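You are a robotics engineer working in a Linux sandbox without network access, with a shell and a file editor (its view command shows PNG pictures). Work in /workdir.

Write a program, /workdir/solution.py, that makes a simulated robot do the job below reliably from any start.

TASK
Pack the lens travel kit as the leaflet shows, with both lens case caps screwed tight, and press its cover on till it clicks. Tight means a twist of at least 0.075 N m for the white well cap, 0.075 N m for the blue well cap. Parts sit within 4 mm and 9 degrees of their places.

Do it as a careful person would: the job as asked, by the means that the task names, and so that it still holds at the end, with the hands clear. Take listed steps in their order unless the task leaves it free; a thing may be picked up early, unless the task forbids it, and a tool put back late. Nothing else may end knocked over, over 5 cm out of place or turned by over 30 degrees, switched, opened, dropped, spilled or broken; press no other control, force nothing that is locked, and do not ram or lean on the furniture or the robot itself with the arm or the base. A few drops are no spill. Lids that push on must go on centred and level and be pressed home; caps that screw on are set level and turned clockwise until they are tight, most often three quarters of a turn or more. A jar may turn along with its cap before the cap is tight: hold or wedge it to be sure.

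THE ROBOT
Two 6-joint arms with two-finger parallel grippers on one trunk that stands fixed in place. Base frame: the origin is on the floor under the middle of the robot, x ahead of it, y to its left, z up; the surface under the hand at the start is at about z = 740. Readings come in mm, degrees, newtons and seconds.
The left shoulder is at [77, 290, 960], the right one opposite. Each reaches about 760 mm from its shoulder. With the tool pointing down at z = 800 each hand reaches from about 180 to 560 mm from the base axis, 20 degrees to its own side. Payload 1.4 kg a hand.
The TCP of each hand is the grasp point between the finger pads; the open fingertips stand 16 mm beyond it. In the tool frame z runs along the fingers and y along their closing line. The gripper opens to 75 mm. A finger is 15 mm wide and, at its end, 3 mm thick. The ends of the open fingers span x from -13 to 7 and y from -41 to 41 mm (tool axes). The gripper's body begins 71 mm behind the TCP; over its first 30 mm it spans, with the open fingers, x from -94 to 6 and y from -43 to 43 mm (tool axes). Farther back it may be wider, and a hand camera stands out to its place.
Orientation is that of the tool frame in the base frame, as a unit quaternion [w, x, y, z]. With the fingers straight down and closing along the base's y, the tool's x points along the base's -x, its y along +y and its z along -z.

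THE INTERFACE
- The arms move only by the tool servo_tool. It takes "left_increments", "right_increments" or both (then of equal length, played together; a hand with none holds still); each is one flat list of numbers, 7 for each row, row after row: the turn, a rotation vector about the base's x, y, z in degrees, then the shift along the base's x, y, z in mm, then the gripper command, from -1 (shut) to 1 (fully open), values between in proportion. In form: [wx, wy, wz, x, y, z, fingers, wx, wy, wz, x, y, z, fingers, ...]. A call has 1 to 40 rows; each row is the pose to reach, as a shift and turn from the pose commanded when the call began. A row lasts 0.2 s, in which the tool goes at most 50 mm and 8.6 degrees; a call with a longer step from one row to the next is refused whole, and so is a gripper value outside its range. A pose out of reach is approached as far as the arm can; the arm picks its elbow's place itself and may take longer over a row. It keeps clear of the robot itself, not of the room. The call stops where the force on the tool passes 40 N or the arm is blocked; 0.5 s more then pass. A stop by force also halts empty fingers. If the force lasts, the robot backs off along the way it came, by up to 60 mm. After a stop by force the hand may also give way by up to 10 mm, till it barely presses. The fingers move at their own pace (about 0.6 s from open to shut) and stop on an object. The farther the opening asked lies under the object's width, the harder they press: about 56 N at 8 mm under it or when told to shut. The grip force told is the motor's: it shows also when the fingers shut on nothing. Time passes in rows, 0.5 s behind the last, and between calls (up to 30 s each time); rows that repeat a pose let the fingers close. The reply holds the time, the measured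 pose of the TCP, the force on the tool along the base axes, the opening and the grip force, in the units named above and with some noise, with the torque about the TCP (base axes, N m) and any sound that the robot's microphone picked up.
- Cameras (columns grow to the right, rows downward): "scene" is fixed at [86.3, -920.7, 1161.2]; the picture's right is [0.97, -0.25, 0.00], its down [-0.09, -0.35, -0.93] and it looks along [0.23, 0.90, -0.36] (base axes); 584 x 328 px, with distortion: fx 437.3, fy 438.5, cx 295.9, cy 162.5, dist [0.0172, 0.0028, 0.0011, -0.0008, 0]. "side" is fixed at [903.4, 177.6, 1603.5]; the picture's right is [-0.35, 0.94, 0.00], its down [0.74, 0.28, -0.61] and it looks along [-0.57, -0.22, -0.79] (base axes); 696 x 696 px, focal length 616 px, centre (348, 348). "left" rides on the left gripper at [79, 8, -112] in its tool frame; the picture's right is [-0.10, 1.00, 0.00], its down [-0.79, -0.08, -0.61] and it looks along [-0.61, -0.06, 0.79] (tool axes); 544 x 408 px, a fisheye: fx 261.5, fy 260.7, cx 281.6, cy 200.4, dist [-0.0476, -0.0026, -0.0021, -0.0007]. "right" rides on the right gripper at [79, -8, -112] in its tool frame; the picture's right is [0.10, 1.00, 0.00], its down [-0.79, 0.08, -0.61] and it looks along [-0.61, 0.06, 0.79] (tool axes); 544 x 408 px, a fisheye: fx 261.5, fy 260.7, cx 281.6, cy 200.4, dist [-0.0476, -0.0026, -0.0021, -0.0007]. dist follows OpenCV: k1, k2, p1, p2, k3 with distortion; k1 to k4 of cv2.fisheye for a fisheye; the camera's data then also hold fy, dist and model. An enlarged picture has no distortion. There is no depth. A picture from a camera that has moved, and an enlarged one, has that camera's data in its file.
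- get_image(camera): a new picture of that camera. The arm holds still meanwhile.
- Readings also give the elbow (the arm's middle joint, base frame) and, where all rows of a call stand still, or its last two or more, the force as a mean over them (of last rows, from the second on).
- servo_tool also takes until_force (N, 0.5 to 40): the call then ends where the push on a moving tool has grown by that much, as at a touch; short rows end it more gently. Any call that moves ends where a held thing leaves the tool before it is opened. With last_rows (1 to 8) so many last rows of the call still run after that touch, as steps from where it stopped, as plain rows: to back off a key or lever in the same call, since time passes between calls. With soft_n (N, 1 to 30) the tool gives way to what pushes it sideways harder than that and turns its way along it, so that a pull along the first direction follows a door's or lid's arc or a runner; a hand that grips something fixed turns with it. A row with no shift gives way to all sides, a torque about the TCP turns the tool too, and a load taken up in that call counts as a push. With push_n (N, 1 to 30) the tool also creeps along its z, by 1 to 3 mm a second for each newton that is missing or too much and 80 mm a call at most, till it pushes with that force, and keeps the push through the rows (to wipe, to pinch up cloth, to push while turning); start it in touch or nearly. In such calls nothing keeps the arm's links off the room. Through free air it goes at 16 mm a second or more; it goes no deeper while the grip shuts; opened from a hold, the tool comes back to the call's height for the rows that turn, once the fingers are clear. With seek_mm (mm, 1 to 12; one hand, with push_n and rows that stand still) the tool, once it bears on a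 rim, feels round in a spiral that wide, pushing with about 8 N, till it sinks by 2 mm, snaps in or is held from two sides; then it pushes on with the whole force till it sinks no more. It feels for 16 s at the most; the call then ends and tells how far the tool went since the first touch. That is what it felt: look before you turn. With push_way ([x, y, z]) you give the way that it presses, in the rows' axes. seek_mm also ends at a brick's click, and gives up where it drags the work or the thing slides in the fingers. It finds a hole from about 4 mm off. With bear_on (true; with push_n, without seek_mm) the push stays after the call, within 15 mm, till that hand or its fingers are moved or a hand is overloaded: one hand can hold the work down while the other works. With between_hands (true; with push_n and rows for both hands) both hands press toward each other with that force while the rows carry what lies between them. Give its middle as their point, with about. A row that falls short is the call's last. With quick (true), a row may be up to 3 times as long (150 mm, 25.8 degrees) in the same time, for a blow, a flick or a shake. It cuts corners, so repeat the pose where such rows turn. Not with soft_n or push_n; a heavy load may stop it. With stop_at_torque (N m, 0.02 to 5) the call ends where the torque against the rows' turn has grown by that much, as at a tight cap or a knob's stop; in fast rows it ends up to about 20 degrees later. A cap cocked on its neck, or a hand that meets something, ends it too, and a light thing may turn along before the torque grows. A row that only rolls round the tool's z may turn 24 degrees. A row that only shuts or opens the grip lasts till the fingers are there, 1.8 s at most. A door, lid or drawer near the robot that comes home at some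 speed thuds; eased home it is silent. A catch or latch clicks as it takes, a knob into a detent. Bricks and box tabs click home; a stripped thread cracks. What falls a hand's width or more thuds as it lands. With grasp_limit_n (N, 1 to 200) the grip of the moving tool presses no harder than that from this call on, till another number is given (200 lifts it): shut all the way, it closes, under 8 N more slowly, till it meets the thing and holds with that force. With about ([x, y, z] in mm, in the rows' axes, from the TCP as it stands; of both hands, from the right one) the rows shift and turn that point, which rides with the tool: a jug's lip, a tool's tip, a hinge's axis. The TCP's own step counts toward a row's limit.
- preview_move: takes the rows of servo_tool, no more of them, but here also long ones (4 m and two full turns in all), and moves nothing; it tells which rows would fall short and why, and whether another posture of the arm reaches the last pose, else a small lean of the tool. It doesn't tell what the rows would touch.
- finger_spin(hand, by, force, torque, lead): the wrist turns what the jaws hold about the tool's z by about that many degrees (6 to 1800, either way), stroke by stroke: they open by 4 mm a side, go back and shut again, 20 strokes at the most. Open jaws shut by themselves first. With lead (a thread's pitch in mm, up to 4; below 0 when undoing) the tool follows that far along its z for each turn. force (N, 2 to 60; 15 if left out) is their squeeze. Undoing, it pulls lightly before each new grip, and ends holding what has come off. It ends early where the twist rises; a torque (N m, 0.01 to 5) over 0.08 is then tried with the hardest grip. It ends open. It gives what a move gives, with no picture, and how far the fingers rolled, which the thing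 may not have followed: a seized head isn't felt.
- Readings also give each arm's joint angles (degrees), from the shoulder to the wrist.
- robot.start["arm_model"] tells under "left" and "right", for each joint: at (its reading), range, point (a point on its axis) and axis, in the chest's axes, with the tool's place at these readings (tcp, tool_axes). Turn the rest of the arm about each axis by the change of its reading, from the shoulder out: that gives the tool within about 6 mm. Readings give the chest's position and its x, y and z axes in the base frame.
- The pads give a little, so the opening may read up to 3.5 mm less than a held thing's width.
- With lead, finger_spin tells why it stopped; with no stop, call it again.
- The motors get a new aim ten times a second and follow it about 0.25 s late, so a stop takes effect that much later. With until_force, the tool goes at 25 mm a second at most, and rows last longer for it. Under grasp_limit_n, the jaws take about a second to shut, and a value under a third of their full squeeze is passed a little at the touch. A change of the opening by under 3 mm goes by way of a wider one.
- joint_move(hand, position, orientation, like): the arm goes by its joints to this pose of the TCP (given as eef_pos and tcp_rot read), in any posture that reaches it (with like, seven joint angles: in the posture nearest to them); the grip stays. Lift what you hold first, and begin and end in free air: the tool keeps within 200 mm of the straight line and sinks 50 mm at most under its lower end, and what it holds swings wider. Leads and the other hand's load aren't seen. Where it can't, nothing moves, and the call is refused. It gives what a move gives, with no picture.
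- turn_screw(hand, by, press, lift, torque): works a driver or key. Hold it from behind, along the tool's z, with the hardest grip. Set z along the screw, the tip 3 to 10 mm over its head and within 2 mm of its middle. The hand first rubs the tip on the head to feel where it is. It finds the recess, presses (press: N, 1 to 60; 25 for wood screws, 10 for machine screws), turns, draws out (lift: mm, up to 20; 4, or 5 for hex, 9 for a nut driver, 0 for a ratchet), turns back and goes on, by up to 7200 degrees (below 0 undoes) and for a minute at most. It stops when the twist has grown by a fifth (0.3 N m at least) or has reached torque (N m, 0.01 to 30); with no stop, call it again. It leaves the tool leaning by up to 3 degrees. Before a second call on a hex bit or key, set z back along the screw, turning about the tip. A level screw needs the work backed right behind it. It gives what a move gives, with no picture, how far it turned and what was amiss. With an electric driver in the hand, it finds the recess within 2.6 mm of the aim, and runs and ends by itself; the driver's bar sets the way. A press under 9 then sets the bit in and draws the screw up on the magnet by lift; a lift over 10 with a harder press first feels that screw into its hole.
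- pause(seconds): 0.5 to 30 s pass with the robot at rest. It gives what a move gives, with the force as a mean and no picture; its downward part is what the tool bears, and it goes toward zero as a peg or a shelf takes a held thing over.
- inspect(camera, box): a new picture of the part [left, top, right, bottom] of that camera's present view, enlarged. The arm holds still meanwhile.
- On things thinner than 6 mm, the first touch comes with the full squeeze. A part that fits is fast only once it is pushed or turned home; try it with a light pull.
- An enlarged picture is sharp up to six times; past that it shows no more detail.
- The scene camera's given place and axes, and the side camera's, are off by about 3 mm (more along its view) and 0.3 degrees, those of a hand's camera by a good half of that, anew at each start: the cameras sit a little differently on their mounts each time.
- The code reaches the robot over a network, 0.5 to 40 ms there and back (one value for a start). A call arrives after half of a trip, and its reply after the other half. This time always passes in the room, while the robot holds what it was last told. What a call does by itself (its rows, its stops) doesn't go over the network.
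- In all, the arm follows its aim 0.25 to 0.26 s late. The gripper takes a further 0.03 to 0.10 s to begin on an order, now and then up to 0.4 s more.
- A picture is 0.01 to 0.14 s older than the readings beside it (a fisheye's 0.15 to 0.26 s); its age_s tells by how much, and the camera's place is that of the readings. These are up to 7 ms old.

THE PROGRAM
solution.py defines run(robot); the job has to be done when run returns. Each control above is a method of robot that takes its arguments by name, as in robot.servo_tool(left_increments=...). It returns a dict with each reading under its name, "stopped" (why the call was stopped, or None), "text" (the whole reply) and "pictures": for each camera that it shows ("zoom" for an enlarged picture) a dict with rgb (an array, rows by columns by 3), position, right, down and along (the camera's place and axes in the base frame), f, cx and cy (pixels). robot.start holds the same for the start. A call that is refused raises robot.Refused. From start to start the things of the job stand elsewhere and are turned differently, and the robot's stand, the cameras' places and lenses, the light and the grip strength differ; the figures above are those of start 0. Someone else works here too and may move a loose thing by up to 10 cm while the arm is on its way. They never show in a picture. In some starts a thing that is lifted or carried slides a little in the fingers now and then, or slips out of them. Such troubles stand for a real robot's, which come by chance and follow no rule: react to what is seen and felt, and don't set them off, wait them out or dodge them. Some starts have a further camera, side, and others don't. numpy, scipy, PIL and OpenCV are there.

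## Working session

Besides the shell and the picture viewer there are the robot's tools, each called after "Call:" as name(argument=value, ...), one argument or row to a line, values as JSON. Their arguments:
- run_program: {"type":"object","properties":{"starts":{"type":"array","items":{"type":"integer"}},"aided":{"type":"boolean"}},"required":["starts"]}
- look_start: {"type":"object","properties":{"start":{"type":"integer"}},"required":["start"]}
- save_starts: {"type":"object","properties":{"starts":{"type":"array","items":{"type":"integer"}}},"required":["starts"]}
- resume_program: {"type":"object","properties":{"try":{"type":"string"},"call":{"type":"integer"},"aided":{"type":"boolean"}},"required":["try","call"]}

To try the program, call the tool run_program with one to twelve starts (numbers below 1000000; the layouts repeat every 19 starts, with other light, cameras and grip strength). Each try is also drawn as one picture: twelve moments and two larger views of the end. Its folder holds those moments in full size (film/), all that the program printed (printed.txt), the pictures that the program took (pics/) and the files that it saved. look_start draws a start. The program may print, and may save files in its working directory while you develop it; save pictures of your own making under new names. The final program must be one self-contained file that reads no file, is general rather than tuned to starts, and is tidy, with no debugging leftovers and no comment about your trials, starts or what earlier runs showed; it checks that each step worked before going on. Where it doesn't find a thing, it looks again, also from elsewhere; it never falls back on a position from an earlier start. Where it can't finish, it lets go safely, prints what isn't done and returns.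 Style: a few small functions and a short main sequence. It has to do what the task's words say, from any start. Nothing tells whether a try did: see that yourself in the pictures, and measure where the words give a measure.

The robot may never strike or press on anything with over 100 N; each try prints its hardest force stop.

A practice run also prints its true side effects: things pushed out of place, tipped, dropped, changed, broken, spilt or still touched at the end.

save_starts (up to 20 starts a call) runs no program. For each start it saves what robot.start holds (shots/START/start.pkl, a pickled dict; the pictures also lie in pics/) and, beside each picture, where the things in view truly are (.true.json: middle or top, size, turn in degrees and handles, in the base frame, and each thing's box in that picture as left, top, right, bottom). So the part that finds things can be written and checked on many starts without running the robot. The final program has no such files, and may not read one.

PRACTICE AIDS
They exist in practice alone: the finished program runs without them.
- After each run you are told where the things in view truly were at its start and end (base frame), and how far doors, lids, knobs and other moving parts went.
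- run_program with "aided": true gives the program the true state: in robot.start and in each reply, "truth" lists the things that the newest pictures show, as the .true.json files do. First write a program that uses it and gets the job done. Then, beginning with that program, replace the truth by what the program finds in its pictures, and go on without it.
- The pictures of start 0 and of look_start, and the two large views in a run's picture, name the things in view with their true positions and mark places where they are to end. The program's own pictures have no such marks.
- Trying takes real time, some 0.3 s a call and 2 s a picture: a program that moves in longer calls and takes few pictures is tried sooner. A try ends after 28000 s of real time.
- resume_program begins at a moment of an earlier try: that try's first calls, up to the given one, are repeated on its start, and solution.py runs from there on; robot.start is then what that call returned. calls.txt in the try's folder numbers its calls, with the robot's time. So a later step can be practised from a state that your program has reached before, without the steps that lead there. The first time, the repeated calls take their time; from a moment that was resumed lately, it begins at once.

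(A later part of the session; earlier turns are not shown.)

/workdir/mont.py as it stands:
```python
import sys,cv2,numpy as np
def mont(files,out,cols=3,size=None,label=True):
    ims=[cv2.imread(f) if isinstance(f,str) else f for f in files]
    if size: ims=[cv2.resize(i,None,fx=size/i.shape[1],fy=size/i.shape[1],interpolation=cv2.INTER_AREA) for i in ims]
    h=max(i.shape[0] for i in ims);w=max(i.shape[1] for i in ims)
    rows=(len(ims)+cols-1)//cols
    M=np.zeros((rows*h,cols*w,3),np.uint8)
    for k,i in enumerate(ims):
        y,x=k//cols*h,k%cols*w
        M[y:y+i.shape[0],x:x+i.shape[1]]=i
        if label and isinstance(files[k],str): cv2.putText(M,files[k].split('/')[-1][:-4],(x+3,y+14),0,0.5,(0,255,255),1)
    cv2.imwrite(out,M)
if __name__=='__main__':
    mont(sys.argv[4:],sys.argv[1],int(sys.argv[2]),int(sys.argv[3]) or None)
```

View /workdir/tmp/a.png

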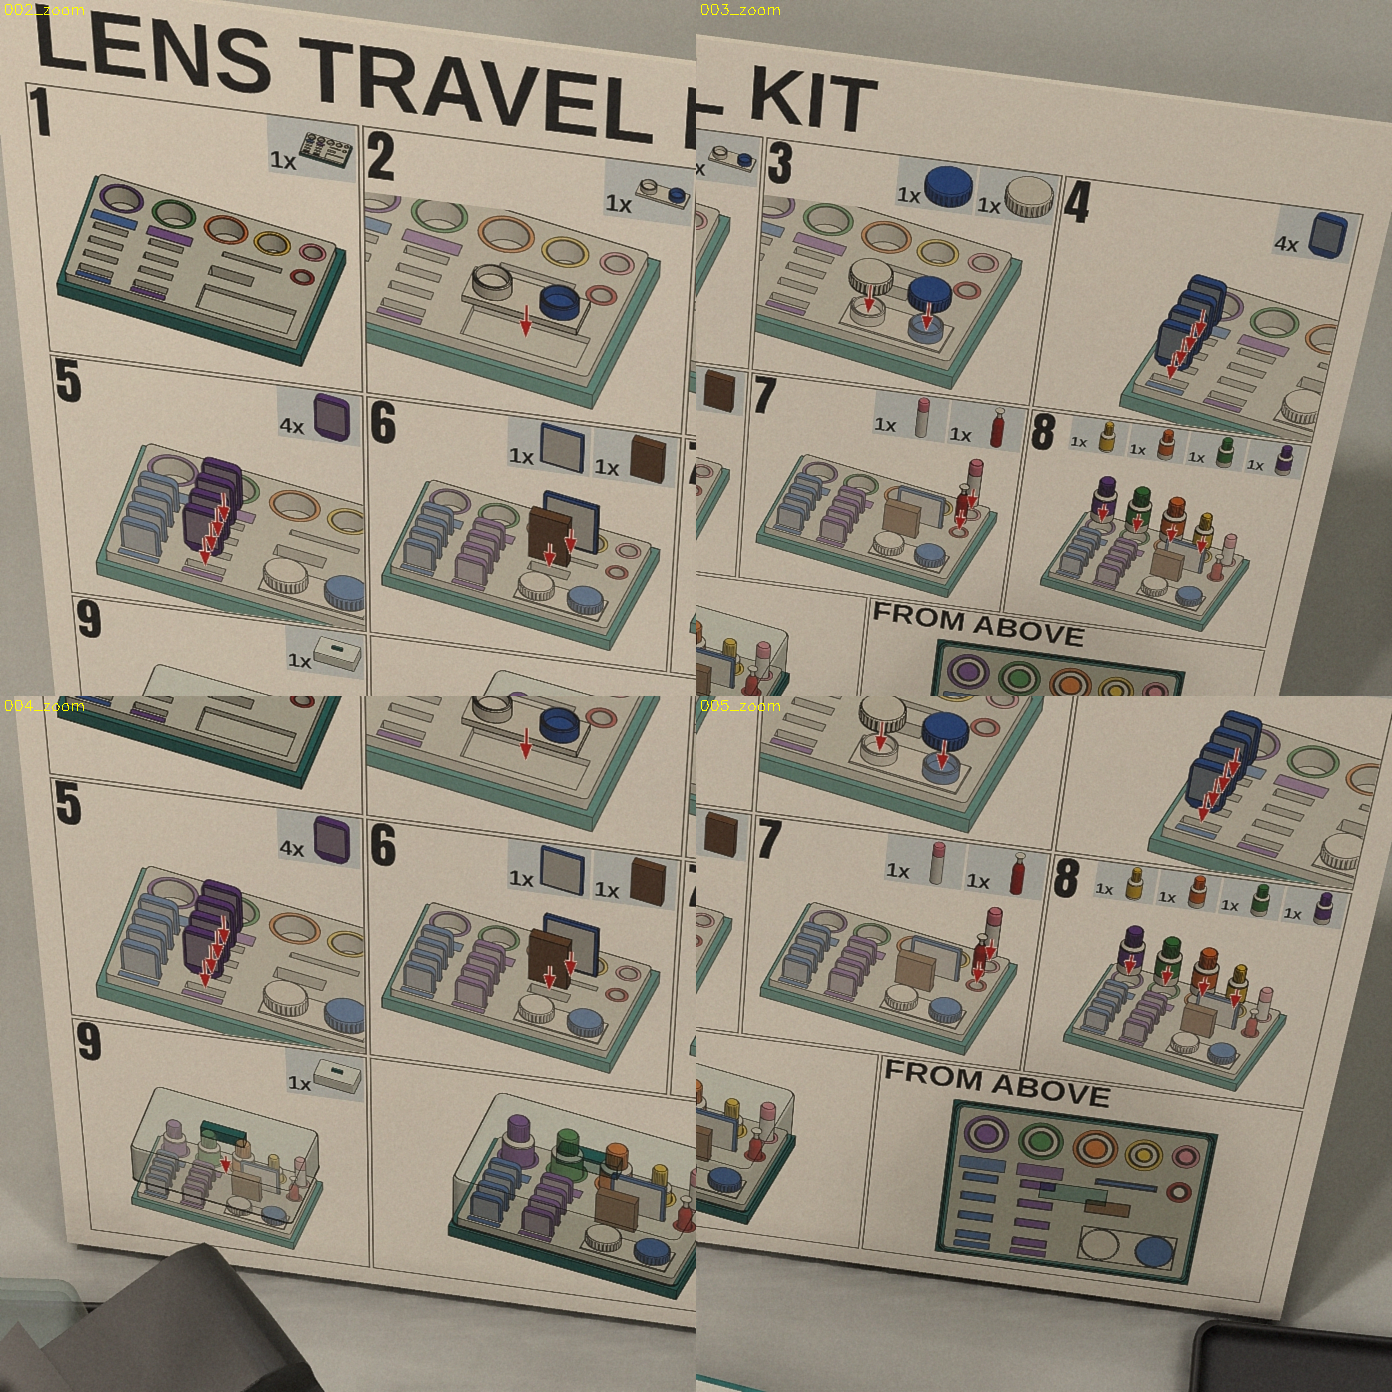

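View /workdir/tmp/b.png

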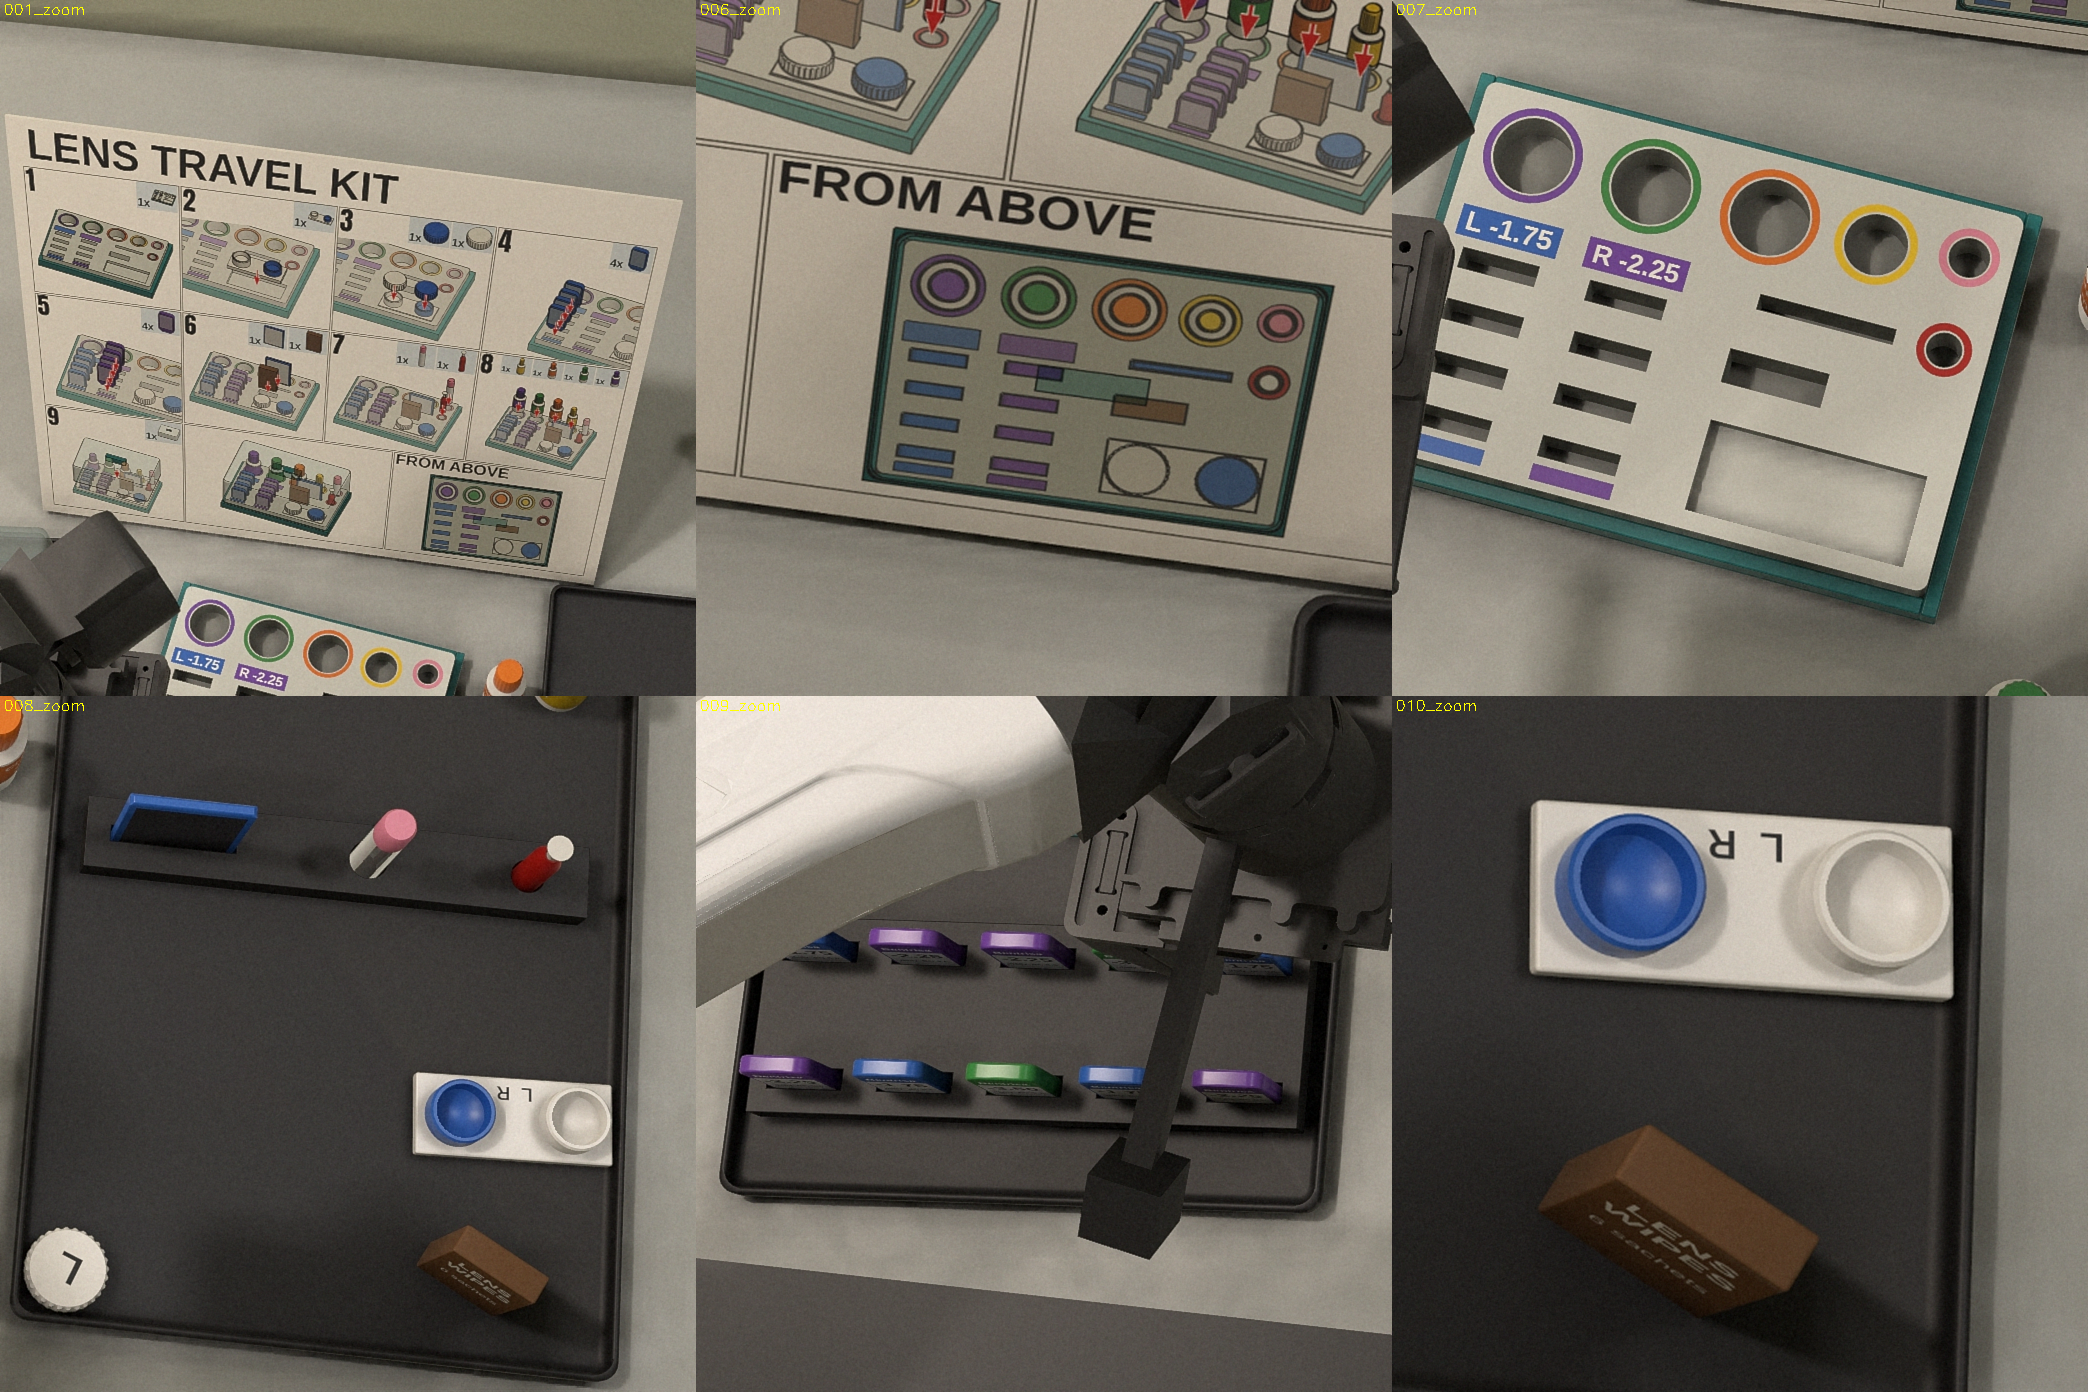

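```bash
cd /workdir
cat > solution.py <<'E'
import pickle, time
import numpy as np
from scipy.spatial.transform import Rotation as Rot
LOG=[]
def run(robot):
    def call(n,**k):
        t=time.time()
        r=getattr(robot,n)(**k)
        LOG.append((n,k,r)); print(n,'%.2f'%(time.time()-t),list(r.get('pictures',{})))
        return r
    r=call('servo_tool',right_increments=[0,0,0,0,0,0,1])
    print(r['text'])
    rows=[]
    for i in range(1,7): rows+=[0,0,0,i*130/6,i*100/6,-i*120/6,1]
    lrows=[]
    for i in range(1,7): lrows+=[0,0,0,i*20/6,i*170/6,-i*100/6,1]
    r=call('preview_move',right_increments=rows); print(r['text'])
    r=call('servo_tool',right_increments=rows,left_increments=lrows)
    print(r['text'])
    r=call('get_image',camera='right'); print(r['text'],r.keys(),[t['name'] for t in r['truth']])
    for box in ([0,0,544,408],[100,0,460,270],[160,60,400,300],[230,160,330,260],[0,0,200,200],[100,100,460,200]):
        r=call('inspect',camera='right',box=box)
        print(r['text'],{k:(v if k!='rgb' else v.shape) for k,v in r['pictures']['zoom'].items()})
    r=call('inspect',camera='left',box=[100,0,460,270])
    r=call('servo_tool',right_increments=[0,0,0,0,0,0,-0.3],left_increments=[0,0,0,0,0,0,-1])
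    print(r['text'])
    r=call('inspect',camera='right',box=[160,60,400,300])
    r=call('inspect',camera='left',box=[160,60,400,300])
    r=call('inspect',camera='scene',box=[280,100,420,220])
    print(r['text'],{k:(v if k!='rgb' else v.shape) for k,v in r['pictures']['zoom'].items()})
    for d in [(1,0,0)]*6+[(-1,0,0)]*8+[(0,1,0)]*6+[(0,-1,0)]*8+[(0,0,1)]*8+[(0,0,-1)]*8+[(0,0,0)]*3:
        r=robot.servo_tool(right_increments=[0,0,0,*d,-0.3])
        print(d,r['right_eef_pos'],r['right_force'],r['right_joint angles'])
    pickle.dump(LOG,open('log.pkl','wb'))
    print('.'*3000)
E
```

```text
(no output)
```

Call:
run_program(
  starts=[0],
  aided=true,
)

```text
start 0: the program ran to its end; ended at 39 s after 62 calls; force stops 0; side effects: none; picture: runs/003_start0/film.png
truly, at the start (base frame, mm): travel kit base middle [443.0, -10.0, 752.0], turned 178.0 degrees; blue lens blister middle [361.0, 384.0, 769.0], turned -93.0 degrees; purple lens blister middle [359.0, 340.0, 769.0], turned -93.0 degrees; purple lens blister middle [357.0, 296.0, 769.0], turned -93.0 degrees; blue lens blister middle [353.0, 208.0, 769.0], turned -93.0 degrees; purple lens blister middle [309.0, 386.0, 769.0], turned -93.0 degrees; blue lens blister middle [307.0, 342.0, 769.0], turned -93.0 degrees; blue lens blister middle [303.0, 255.0, 769.0], turned -93.0 degrees; purple lens blister middle [301.0, 211.0, 769.0], turned -93.0 degrees; sealed solution bottle middle [553.0, -191.0, 779.0], turned 4.0 degrees; sealed saline bottle middle [286.0, -194.0, 779.0], turned -115.0 degrees; sealed cleaner bottle middle [465.0, -451.0, 775.0], turned 105.0 degrees; sealed drops bottle middle [536.0, -300.0, 774.0], turned -173.0 degrees; tweezers tube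 middle [465.0, -283.0, 779.0], turned -90.0 degrees; lens wand middle [465.0, -348.0, 774.0], turned -90.0 degrees; pocket mirror middle [465.0, -203.0, 778.0], turned -90.0 degrees
truly, at the end (base frame, mm): travel kit base middle [443.0, -10.0, 752.0], turned 178.0 degrees; blue lens blister middle [361.0, 384.0, 769.0], turned -93.0 degrees; purple lens blister middle [359.0, 340.0, 769.0], turned -93.0 degrees; purple lens blister middle [357.0, 296.0, 769.0], turned -93.0 degrees; blue lens blister middle [353.0, 208.0, 769.0], turned -93.0 degrees; purple lens blister middle [309.0, 386.0, 769.0], turned -93.0 degrees; blue lens blister middle [307.0, 342.0, 769.0], turned -93.0 degrees; blue lens blister middle [303.0, 255.0, 769.0], turned -93.0 degrees; purple lens blister middle [301.0, 211.0, 769.0], turned -93.0 degrees; sealed solution bottle middle [553.0, -191.0, 779.0], turned 4.0 degrees; sealed saline bottle middle [286.0, -194.0, 779.0], turned -115.0 degrees; sealed cleaner bottle middle [465.0, -451.0, 775.0], turned 105.0 degrees; sealed drops bottle middle [536.0, -300.0, 774.0], turned -173.0 degrees; tweezers tube middle [465.0, -283.0, 779.0], turned -90.0 degrees; lens wand middle [465.0, -348.0, 774.0], turned -90.0 degrees; pocket mirror middle [465.0, -203.0, 778.0], turned -90.0 degrees
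................................................................................................................................................................................................................................................................................................................................................................................................................................................................................................................................................................................................................................................................................................................................................................................................................................................................................................................................................................................................................................................................................................................................................................................................................................................................................................................................................................................................................................................................................................................................................................................................................................................................................................................................................................................................................................................................................................................................................................................................................................................................................................................................................................................................................................................................................................................................................................................................................................................................................................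...................................................................................................
```

```bash
cd /workdir; cut -c1-330 runs/003_start0/printed.txt | grep -v -E 'elbow|chest|torque' ; ls runs/003_start0 runs/003_start0/pics; python3 mont.py tmp/a.png 4 0 $(ls runs/003_start0/pics/*.png | tail -n +5)
```

```text
servo_tool 0.60 []
time: 0.8
left_eef_pos: [310.7, 120.3, 963.1]
left_tcp_rot: [0.0, 0.001, 1.0, -0.003]
left_force: [-0.6, 0.4, -0.7]
left_mean force: [-0.11, -0.07, 0.07]
left_finger_gap: 75.0
left_grasp_force: 0.1
left_joint angles: [31.2, 15.9, 0.0, 90.2, 73.6, 89.6, 31.1]
right_eef_pos: [304.9, -137.2, 963.1]
right_tcp_rot: [0.0, 0.001, 1.0, 0.004]
right_force: [-0.3, -0.7, -0.2]
right_mean force: [0.2, -0.36, 0.09]
right_finger_gap: 75.0
right_grasp_force: 0.1
right_joint angles: [29.2, 12.8, 0.0, 94.1, 72.8, 89.6, 29.3]
right joints allow a turn about the tool's z of: [90.0, -150.0]
preview_move 0.14 []
every row is in reach
servo_tool 1.30 []
time: 2.5
left_eef_pos: [331.9, 293.5, 864.7]
left_tcp_rot: [0.002, 0.0, 1.0, 0.001]
left_force: [0.0, -1.1, 1.4]
left_finger_gap: 75.0
left_grasp_force: 0.1
left_joint angles: [1.2, 14.9, 0.0, 114.6, 50.2, 90.1, 1.2]
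right_eef_pos: [436.3, -37.8, 845.6]
right_tcp_rot: [0.002, 0.001, 1.0, 0.006]
right_force: [-11.4, -7.9, -1.9]
right_finger_gap: 75.0
right_grasp_force: 0.0
right_joint angles: [31.8, 57.0, 0.0, 50.8, 71.7, 89.6, 31.9]
left joints allow a turn about the tool's z of: [120.0, -120.0]
right joints allow a turn about the tool's z of: [80.0, -150.0]
get_image 1.37 ['right']
taken dict_keys(['stopped', 'text', 'taken', 'truth', 'pictures']) ['travel kit base', 'blue lens blister', 'purple lens blister', 'purple lens blister', 'blue lens blister', 'purple lens blister', 'blue lens blister', 'blue lens blister', 'purple lens blister', 'sealed solution bottle', 'sealed saline bottle', 'sealed cleaner b
inspect 1.12 ['zoom']
0.48 times; it has an f, cx and cy of its own {'position': array([357. , -46.5, 957.2]), 'right': array([-0.096 ,  0.9953,  0.0122]), 'down': array([0.7841, 0.068 , 0.6169]), 'along': array([ 0.6131,  0.0688, -0.787 ]), 'f': 126.8, 'cx': 271.8, 'cy': 271.8, 'age_s': 0.228, 'rgb': (544, 544, 3)}
inspect 1.14 ['zoom']
0.78 times; it has an f, cx and cy of its own {'position': array([357. , -46.4, 957.2]), 'right': array([-0.096 ,  0.9953,  0.0125]), 'down': array([0.7837, 0.0678, 0.6174]), 'along': array([ 0.6136,  0.0691, -0.7866]), 'f': 204.1, 'cx': 276.7, 'cy': 389.9, 'age_s': 0.245, 'rgb': (544, 544, 3)}
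inspect 0.95 ['zoom']
1.80 times; it has an f, cx and cy of its own {'position': array([357. , -46.4, 957.2]), 'right': array([-0.096 ,  0.9953,  0.0127]), 'down': array([0.7835, 0.0677, 0.6176]), 'along': array([ 0.6139,  0.0693, -0.7864]), 'f': 471.9, 'cx': 276.4, 'cy': 326.6, 'age_s': 0.251, 'rgb': (544, 544, 3)}
inspect 0.90 ['zoom']
5.26 times; it has an f, cx and cy of its own {'position': array([357. , -46.4, 957.2]), 'right': array([-0.096 ,  0.9953,  0.0128]), 'down': array([0.7834, 0.0676, 0.6178]), 'along': array([ 0.614 ,  0.0694, -0.7863]), 'f': 1374.9, 'cx': 280.7, 'cy': 218.1, 'age_s': 0.258, 'rgb': (544, 544, 3)}
inspect 1.09 ['zoom']
0.97 times; it has an f, cx and cy of its own {'position': array([357.1, -46.4, 957.2]), 'right': array([-0.096 ,  0.9953,  0.0128]), 'down': array([0.7833, 0.0676, 0.6179]), 'along': array([ 0.6141,  0.0694, -0.7862]), 'f': 253.8, 'cx': 544.2, 'cy': 544.2, 'age_s': 0.231, 'rgb': (544, 544, 3)}
inspect 1.05 ['zoom']
1.12 times; it has an f, cx and cy of its own {'position': array([357.1, -46.4, 957.2]), 'right': array([-0.096 ,  0.9953,  0.0129]), 'down': array([0.7833, 0.0676, 0.6179]), 'along': array([ 0.6141,  0.0694, -0.7862]), 'f': 293.0, 'cx': 275.7, 'cy': 348.6, 'age_s': 0.238, 'rgb': (544, 544, 3)}
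inspect 0.85 ['zoom']
servo_tool 1.17 []
time: 4.1
left_eef_pos: [330.3, 292.8, 863.7]
left_tcp_rot: [-0.001, 0.0, 1.0, 0.0]
left_force: [-1.8, 0.2, 0.1]
left_mean force: [0.33, 0.17, 0.49]
left_finger_gap: 0.0
left_grasp_force: 40.5
left_joint angles: [1.3, 15.0, 0.0, 114.9, 50.2, 90.0, 1.3]
right_eef_pos: [435.3, -38.5, 842.4]
right_tcp_rot: [-0.001, 0.001, 1.0, 0.003]
right_force: [-9.6, -5.6, -0.8]
right_mean force: [1.21, 0.2, 0.19]
right_finger_gap: 26.4
right_grasp_force: 0.1
right_joint angles: [31.8, 57.3, 0.0, 51.1, 71.5, 89.6, 31.9]
left joints allow a turn about the tool's z of: [120.0, -120.0]
right joints allow a turn about the tool's z of: [80.0, -150.0]
inspect 1.05 ['zoom']
inspect 1.13 ['zoom']
inspect 0.75 ['zoom']
2.74 times; it has an f, cx and cy of its own {'position': array([  86.3, -920.7, 1161.2]), 'right': array([ 0.9682, -0.2502,  0.    ]), 'down': array([-0.09  , -0.3482, -0.9331]), 'along': array([ 0.2335,  0.9034, -0.3596]), 'f': 1196.6, 'cx': 144.1, 'cy': 170.4, 'age_s': 0.12, 'rgb': (327, 584, 3)}
(1, 0, 0) [435.7, -38.1, 842.8] [-2.3, -1.0, 0.0] [31.8, 57.2, 0.0, 51.0, 71.5, 89.6, 31.9]
(1, 0, 0) [437.2, -37.7, 844.0] [-2.5, -1.0, -0.4] [31.7, 57.3, 0.0, 50.5, 71.6, 89.6, 31.9]
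(1, 0, 0) [439.1, -37.5, 845.1] [-4.4, -2.1, -0.7] [31.7, 57.6, 0.0, 49.7, 71.9, 89.6, 31.9]
(1, 0, 0) [440.3, -36.8, 844.9] [-3.7, -3.0, -1.1] [31.7, 58.0, 0.0, 49.0, 72.1, 89.6, 31.9]
(1, 0, 0) [440.9, -36.8, 845.0] [-2.5, -1.9, -0.5] [31.6, 58.2, 0.0, 48.6, 72.3, 89.6, 31.9]
(1, 0, 0) [441.6, -37.0, 844.8] [-11.4, -6.5, -1.3] [31.5, 58.5, 0.0, 48.1, 72.7, 89.6, 31.9]
(-1, 0, 0) [440.3, -36.6, 844.2] [7.5, 4.5, 0.1] [31.7, 58.4, 0.0, 48.4, 72.6, 89.6, 31.9]
(-1, 0, 0) [439.6, -37.6, 843.4] [8.4, 4.9, 1.8] [31.6, 58.4, 0.0, 48.6, 72.6, 89.6, 31.9]
(-1, 0, 0) [437.2, -37.7, 841.1] [3.0, 2.1, 0.6] [31.7, 58.4, 0.0, 49.3, 72.4, 89.6, 31.9]
(-1, 0, 0) [436.0, -38.1, 841.0] [3.1, 1.9, 0.0] [31.8, 58.1, 0.0, 49.9, 72.2, 89.6, 31.9]
(-1, 0, 0) [434.4, -38.8, 839.9] [2.2, 1.9, -1.0] [31.8, 57.6, 0.0, 51.0, 71.6, 89.6, 32.0]
(-1, 0, 0) [434.2, -38.9, 840.4] [3.2, 1.1, -1.0] [31.8, 57.5, 0.0, 51.1, 71.6, 89.6, 32.0]
(-1, 0, 0) [432.9, -39.9, 840.0] [3.3, 1.6, -0.1] [31.8, 57.0, 0.0, 52.2, 71.1, 89.6, 32.0]
(-1, 0, 0) [432.4, -39.4, 840.2] [6.5, 2.9, 0.5] [31.9, 56.9, 0.0, 52.4, 71.0, 89.6, 32.1]
(0, 1, 0) [431.4, -38.4, 839.9] [1.2, 0.7, -0.5] [32.0, 56.9, 0.0, 52.3, 71.1, 89.6, 32.2]
(0, 1, 0) [432.5, -38.0, 841.4] [-0.8, -1.1, -0.4] [32.0, 56.9, 0.0, 52.0, 71.2, 89.6, 32.2]
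(0, 1, 0) [433.6, -36.4, 842.8] [-1.4, -1.4, 0.0] [32.1, 57.0, 0.0, 51.6, 71.3, 89.6, 32.2]
(0, 1, 0) [433.6, -35.0, 843.8] [-1.8, -1.3, -0.6] [32.2, 57.0, 0.0, 51.2, 71.4, 89.6, 32.4]
(0, 1, 0) [433.8, -33.0, 844.8] [-11.5, -7.6, -0.6] [32.4, 57.1, 0.0, 50.7, 71.6, 89.6, 32.5]
(0, 1, 0) [434.3, -32.8, 845.1] [-2.4, -2.2, -0.2] [32.4, 57.1, 0.0, 50.7, 71.5, 89.6, 32.5]
(0, -1, 0) [434.3, -32.8, 845.1] [-3.2, -1.3, -0.2] [32.4, 57.1, 0.0, 50.7, 71.5, 89.6, 32.5]
(0, -1, 0) [433.2, -33.9, 844.1] [1.9, 0.4, 0.4] [32.4, 57.0, 0.0, 51.1, 71.4, 89.6, 32.5]
(0, -1, 0) [432.5, -34.1, 842.9] [10.3, 7.9, -0.1] [32.4, 56.9, 0.0, 51.5, 71.2, 89.6, 32.5]
(0, -1, 0) [432.3, -35.2, 842.1] [2.2, 2.5, 0.5] [32.3, 57.0, 0.0, 51.7, 71.2, 89.6, 32.5]
(0, -1, 0) [430.8, -36.5, 840.3] [4.2, 1.6, -0.4] [32.3, 56.9, 0.0, 52.4, 71.0, 89.6, 32.5]
(0, -1, 0) [430.2, -38.2, 839.4] [10.9, 8.7, -0.1] [32.1, 56.4, 0.0, 53.5, 70.3, 89.6, 32.4]
(0, -1, 0) [430.6, -37.9, 839.8] [-1.0, -1.0, -1.2] [32.1, 56.5, 0.0, 53.1, 70.5, 89.6, 32.3]
(0, -1, 0) [431.8, -38.8, 840.4] [3.1, 2.3, 0.0] [32.0, 56.4, 0.0, 53.1, 70.4, 89.6, 32.1]
(0, 0, 1) [431.5, -38.7, 840.4] [1.1, 1.4, -0.2] [32.0, 56.4, 0.0, 53.1, 70.5, 89.6, 32.2]
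(0, 0, 1) [431.8, -38.2, 841.8] [-0.9, 0.6, -0.3] [32.0, 56.5, 0.0, 52.7, 70.8, 89.6, 32.2]
(0, 0, 1) [432.0, -38.3, 841.9] [0.0, -0.2, -0.4] [32.0, 56.5, 0.0, 52.7, 70.8, 89.6, 32.2]
(0, 0, 1) [432.0, -38.2, 842.7] [-1.2, 0.9, -1.4] [32.0, 56.5, 0.0, 52.6, 71.0, 89.6, 32.2]
(0, 0, 1) [431.9, -38.1, 844.8] [7.0, 3.6, -0.4] [32.0, 56.2, 0.0, 52.6, 71.0, 89.6, 32.2]
(0, 0, 1) [431.9, -38.3, 846.0] [-0.9, -0.2, 0.0] [32.0, 56.3, 0.0, 52.2, 71.5, 89.6, 32.1]
(0, 0, 1) [432.1, -38.2, 847.2] [-4.0, -2.8, -1.4] [32.0, 56.3, 0.0, 51.8, 71.8, 89.6, 32.2]
(0, 0, 1) [432.4, -38.1, 847.4] [0.1, 0.0, -0.2] [32.0, 56.3, 0.0, 51.9, 71.7, 89.6, 32.2]
(0, 0, -1) [431.8, -38.6, 847.3] [4.2, 2.5, 0.1] [32.0, 56.1, 0.0, 52.2, 71.6, 89.6, 32.1]
(0, 0, -1) [431.2, -39.4, 846.2] [-6.9, -4.4, -0.1] [31.9, 56.2, 0.0, 52.3, 71.7, 89.6, 32.1]
(0, 0, -1) [431.0, -39.3, 845.5] [1.9, 2.0, 0.4] [32.0, 56.1, 0.0, 52.6, 71.4, 89.6, 32.1]
(0, 0, -1) [431.2, -39.1, 845.6] [-0.9, -0.8, -0.2] [32.0, 56.1, 0.0, 52.5, 71.5, 89.6, 32.1]
(0, 0, -1) [431.3, -39.0, 845.5] [-1.3, 0.3, 0.0] [32.0, 56.2, 0.0, 52.5, 71.4, 89.6, 32.1]
(0, 0, -1) [432.0, -39.9, 845.3] [-1.3, 1.1, 0.3] [31.8, 56.2, 0.0, 52.5, 71.3, 89.6, 32.0]
(0, 0, -1) [432.5, -38.9, 845.0] [1.0, 2.0, 0.6] [31.9, 56.1, 0.0, 52.6, 71.1, 89.6, 32.1]
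(0, 0, -1) [432.2, -37.7, 844.6] [10.3, 6.4, -0.2] [32.1, 56.1, 0.0, 52.8, 70.7, 89.6, 32.1]
(0, 0, 0) [432.5, -38.9, 844.1] [1.3, 0.7, 1.6] [31.9, 56.1, 0.0, 52.8, 70.8, 89.6, 32.1]
(0, 0, 0) [432.5, -39.0, 844.1] [1.7, 1.6, 0.3] [31.9, 56.1, 0.0, 52.8, 70.8, 89.6, 32.1]
(0, 0, 0) [432.5, -39.0, 844.1] [0.7, 0.5, 0.9] [31.9, 56.1, 0.0, 52.8, 70.8, 89.6, 32.1]
..........................................................................................................................................................................................................................................................................................................................................
runs/003_start0:
calls.txt
film
film.png
log.pkl
pics
printed.txt
solution.py

runs/003_start0/pics:
000_left.json
000_left.png
000_right.json
000_right.png
000_scene.json
000_scene.png
000_side.json
000_side.png
004_right.json
004_right.png
005_zoom.json
005_zoom.png
006_zoom.json
006_zoom.png
007_zoom.json
007_zoom.png
008_zoom.json
008_zoom.png
009_zoom.json
009_zoom.png
010_zoom.json
010_zoom.png
011_zoom.json
011_zoom.png
013_zoom.json
013_zoom.png
014_zoom.json
014_zoom.png
015_zoom.json
015_zoom.png
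```

View /workdir/tmp/a.png

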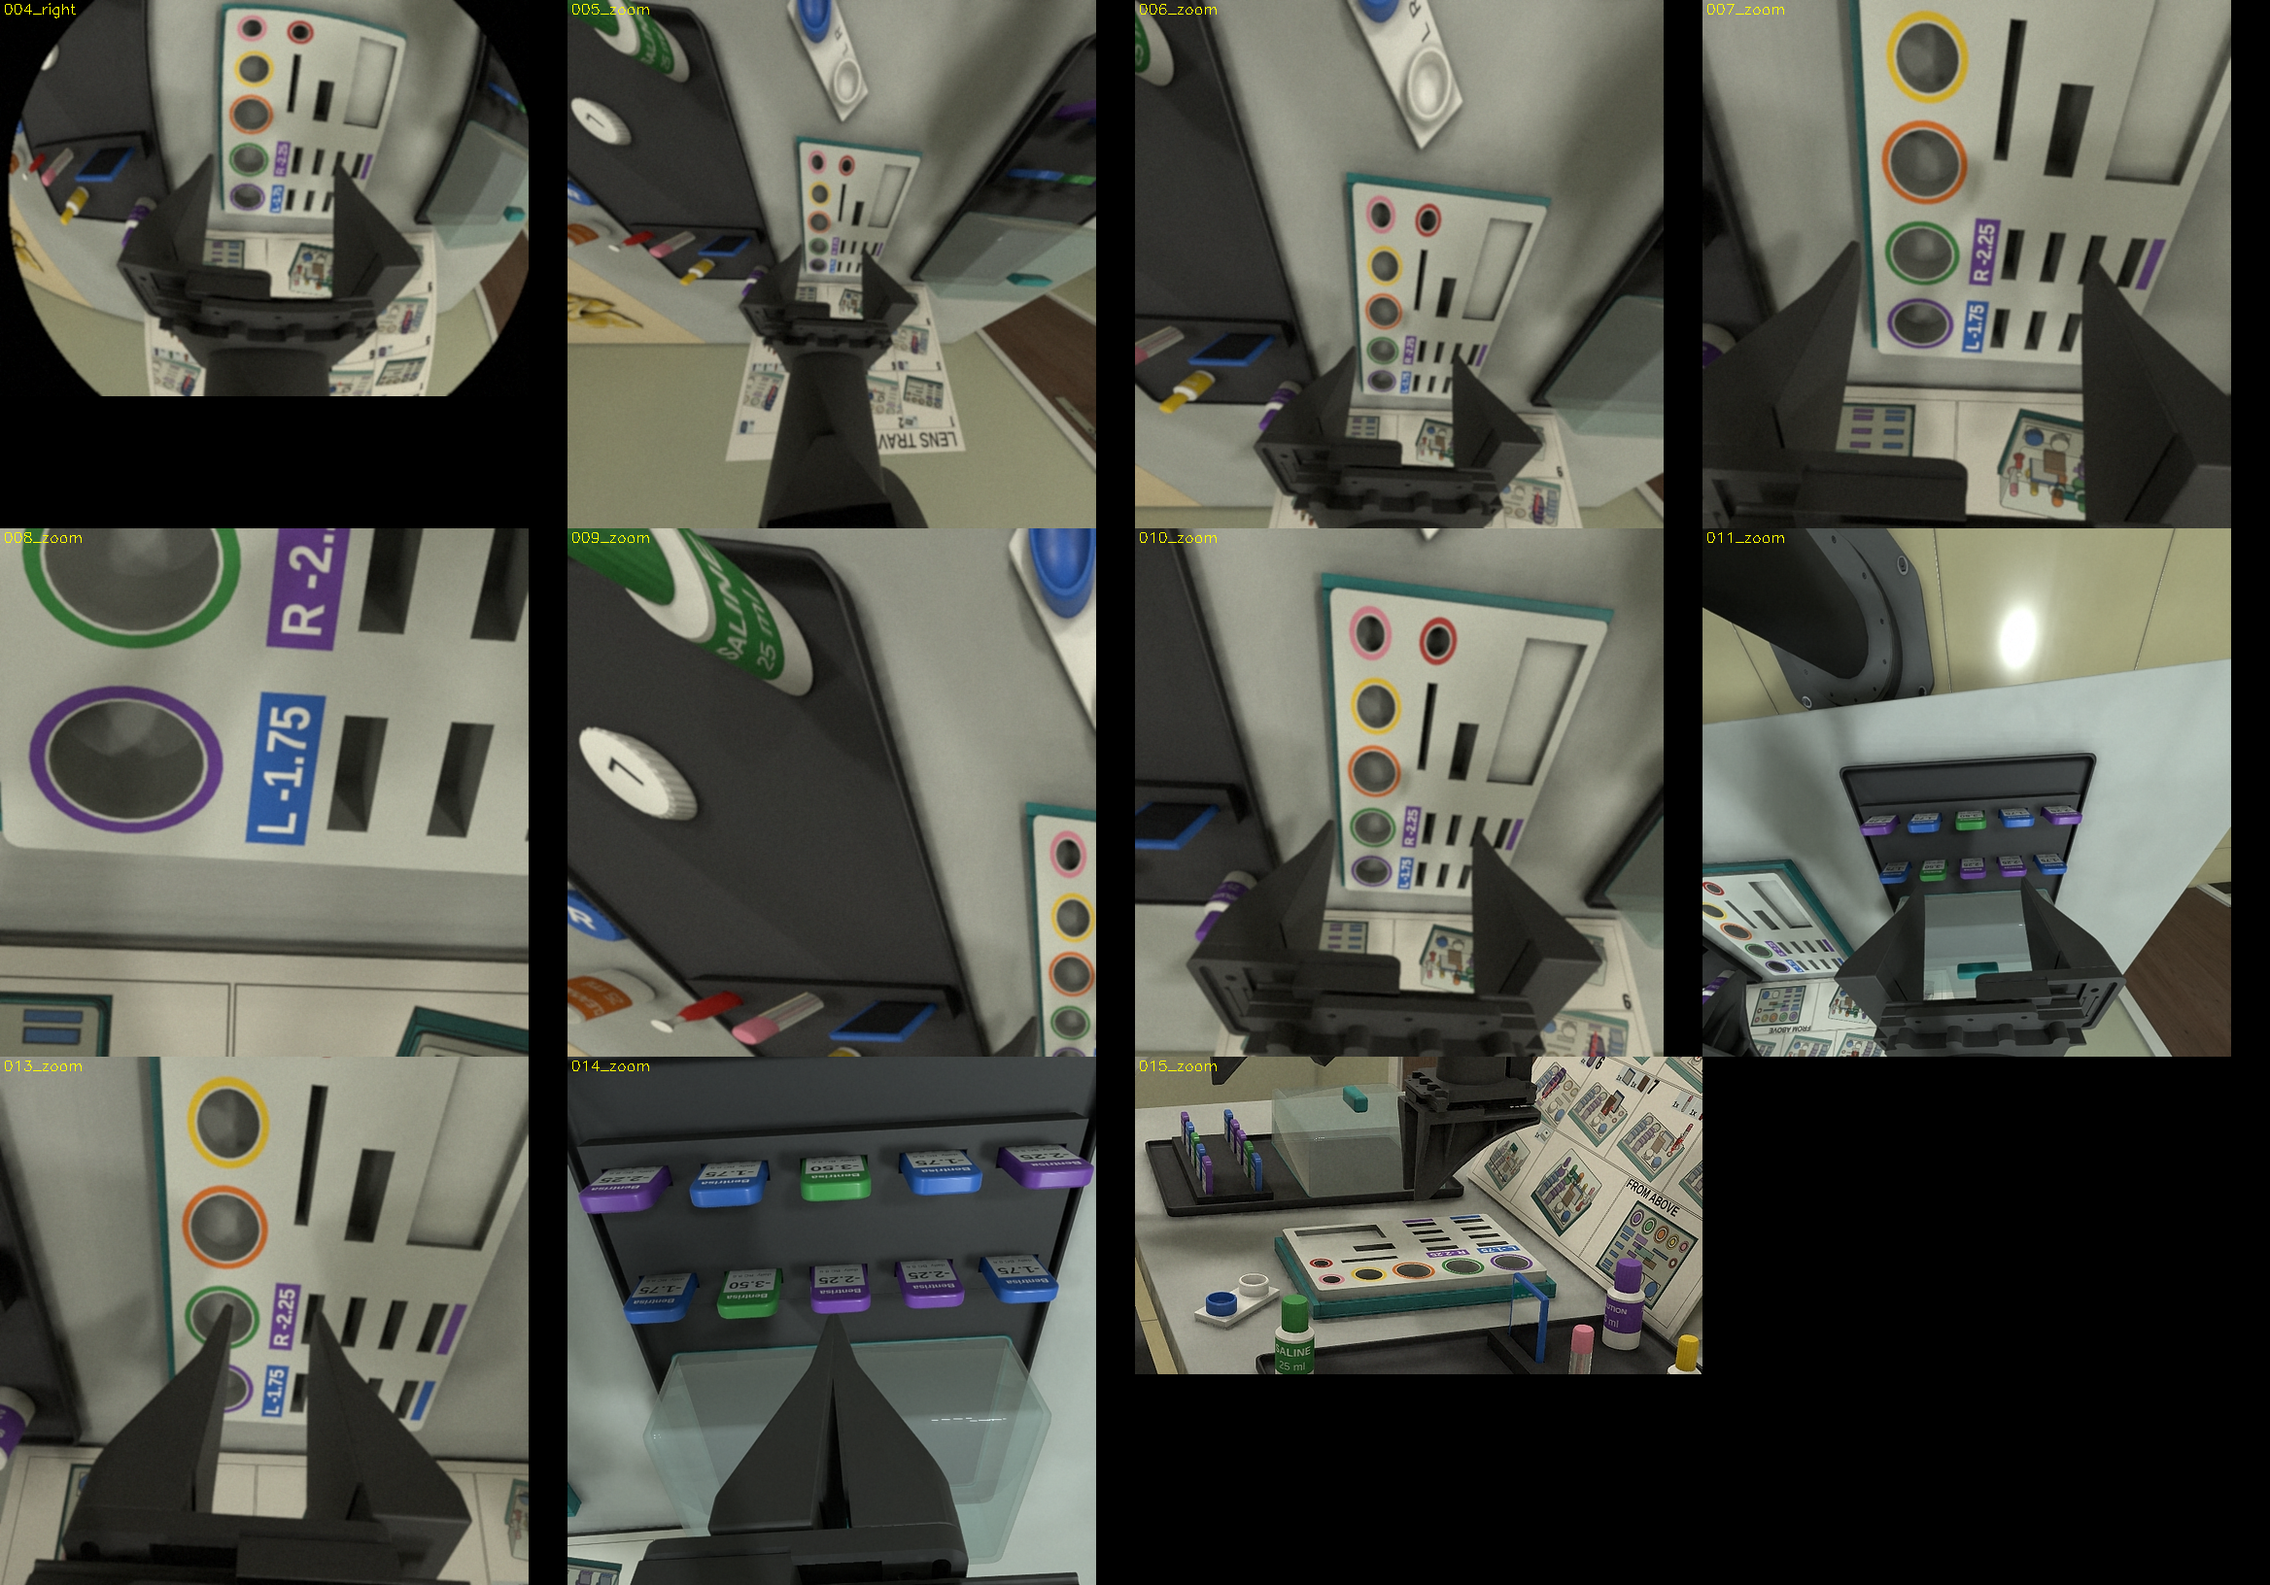

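```bash
cd /workdir; cat > dv.py <<'E'
import json,cv2,numpy as np,pickle,glob
from scipy.spatial.transform import Rotation as Rot
np.set_printoptions(precision=2,suppress=True,linewidth=170)
def load(f):
    f=f.replace('.png','')
    p=json.load(open(f+'.json'))
    for k in('position','right','down','along','dist'):
        if k in p:p[k]=np.array(p[k])
    p['rgb']=cv2.imread(f+'.png')[...,::-1].copy()
    return p
def proj(p,X):
    c=(np.asarray(X)-p['position'])@np.array([p['right'],p['down'],p['along']]).T
    return np.stack([p['f']*c[...,0]/c[...,2]+p['cx'],p.get('fy',p['f'])*c[...,1]/c[...,2]+p['cy']],-1)
def rect(p,o,ex,ey,w,h,s):
    u,v=np.meshgrid((np.arange(int(w*s))+.5)/s-w/2,h/2-(np.arange(int(h*s))+.5)/s)
    X=np.array(o)+u[...,None]*np.array(ex)+v[...,None]*np.array(ey)
    q=(proj(p,X)-.5).astype(np.float32)
    return cv2.remap(p['rgb'],q[...,0],q[...,1],cv2.INTER_CUBIC)
def grid(im,w,h,s,step=10):
    im=im.copy()
    for x in range(-int(w/2//step)*step,int(w/2)+1,step):
        u=int(round((x+w/2)*s-.5)); im[::3,min(max(u,0),im.shape[1]-1)]=(0,255,255); cv2.putText(im,str(x),(u+1,12),0,.4,(255,255,0))
    for y in range(-int(h/2//step)*step,int(h/2)+1,step):
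        v=int(round((h/2-y)*s-.5)); im[min(max(v,0),im.shape[0]-1),::3]=(0,255,255); cv2.putText(im,str(y),(1,v-2),0,.4,(255,255,0))
    return im
def save(f,im): cv2.imwrite(f,im[...,::-1] if im.ndim==3 else im)
def truth(s):
    T={}
    for f in glob.glob(f'/workdir/shots/{s%19}/pics/*.true.json'):
        for t in json.load(open(f))['things']: T[(t['name'],tuple(t['centre']))]=t
    return list(T.values())
E
python3 -c "
from dv import *
p=load('runs/002_start1/pics/007_zoom')
a=np.radians(-99)
im=rect(p,[412,-75,764],[np.cos(a),np.sin(a),0],[-np.sin(a),np.cos(a),0],240,180,6)
save('tmp/a.png',grid(im,240,180,6))
g=im.min(2).astype(np.float32); g=cv2.GaussianBlur(g,(0,0),1)
w=np.percentile(g,85)
for th in (0.72,):
  m=(g<w*th).astype(np.uint8)
  cs,h=cv2.findContours(m,cv2.RETR_LIST,cv2.CHAIN_APPROX_NONE)
  for c in cs:
    if cv2.contourArea(c)<1500: continue
    (x,y),(a,b),an=cv2.minAreaRect(c)
    print('%.1f %.1f  %.1f x %.1f an %.1f  deq %.1f'%((x+.5)/6-120,90-(y+.5)/6,a/6,b/6,an,2*np.sqrt(cv2.contourArea(c)/np.pi)/6))
"
```

```text
-32.2 -65.8  5.8 x 29.7 an 90.0  deq 14.7
-32.2 -56.0  8.2 x 29.0 an 90.0  deq 17.1
-32.2 -36.0  8.2 x 29.0 an 90.0  deq 17.0
49.4 -47.7  34.0 x 79.9 an 89.6  deq 18.9
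-32.3 -16.1  8.0 x 28.8 an 90.0  deq 17.1
27.4 -10.1  13.0 x 37.0 an 90.0  deq 24.6
-80.2 3.8  8.0 x 29.0 an 90.0  deq 17.0
-32.4 3.8  8.2 x 29.0 an 90.0  deq 17.0
39.3 15.8  6.2 x 50.8 an 90.0  deq 19.5
83.2 15.9  13.0 x 12.8 an 45.0  deq 12.8
83.2 15.9  14.6 x 14.6 an 56.3  deq 14.6
-80.3 17.8  37.7 x 11.7 an -0.0  deq 23.5
-32.4 17.8  11.8 x 37.7 an 90.0  deq 23.5
83.2 15.9  20.0 x 20.2 an 90.0  deq 20.1
83.2 51.7  14.8 x 14.8 an 90.0  deq 14.8
49.3 47.7  23.0 x 23.1 an 45.0  deq 23.0
49.2 47.7  24.7 x 24.7 an 45.0  deq 24.7
-35.4 47.7  28.8 x 29.0 an 90.0  deq 28.9
-80.3 47.6  28.9 x 28.8 an 45.0  deq 28.8
9.4 47.7  28.9 x 28.9 an 45.0  deq 28.9
-35.4 47.7  31.0 x 30.8 an 0.0  deq 30.9
49.2 47.8  30.5 x 30.7 an 90.0  deq 30.5
9.4 47.7  30.8 x 30.8 an 49.4  deq 30.8
-80.3 47.6  31.1 x 31.1 an 50.2  deq 31.1
-80.3 47.7  36.2 x 36.2 an 90.0  deq 36.1
9.4 47.7  36.5 x 36.5 an 17.1  deq 36.4
-35.4 47.7  36.4 x 36.4 an 26.6  deq 36.3
-2.5 -0.1  144.0 x 203.8 an 89.9  deq 187.3
-0.0 -4.7  239.8 x 170.3 an 0.0  deq 222.6
```

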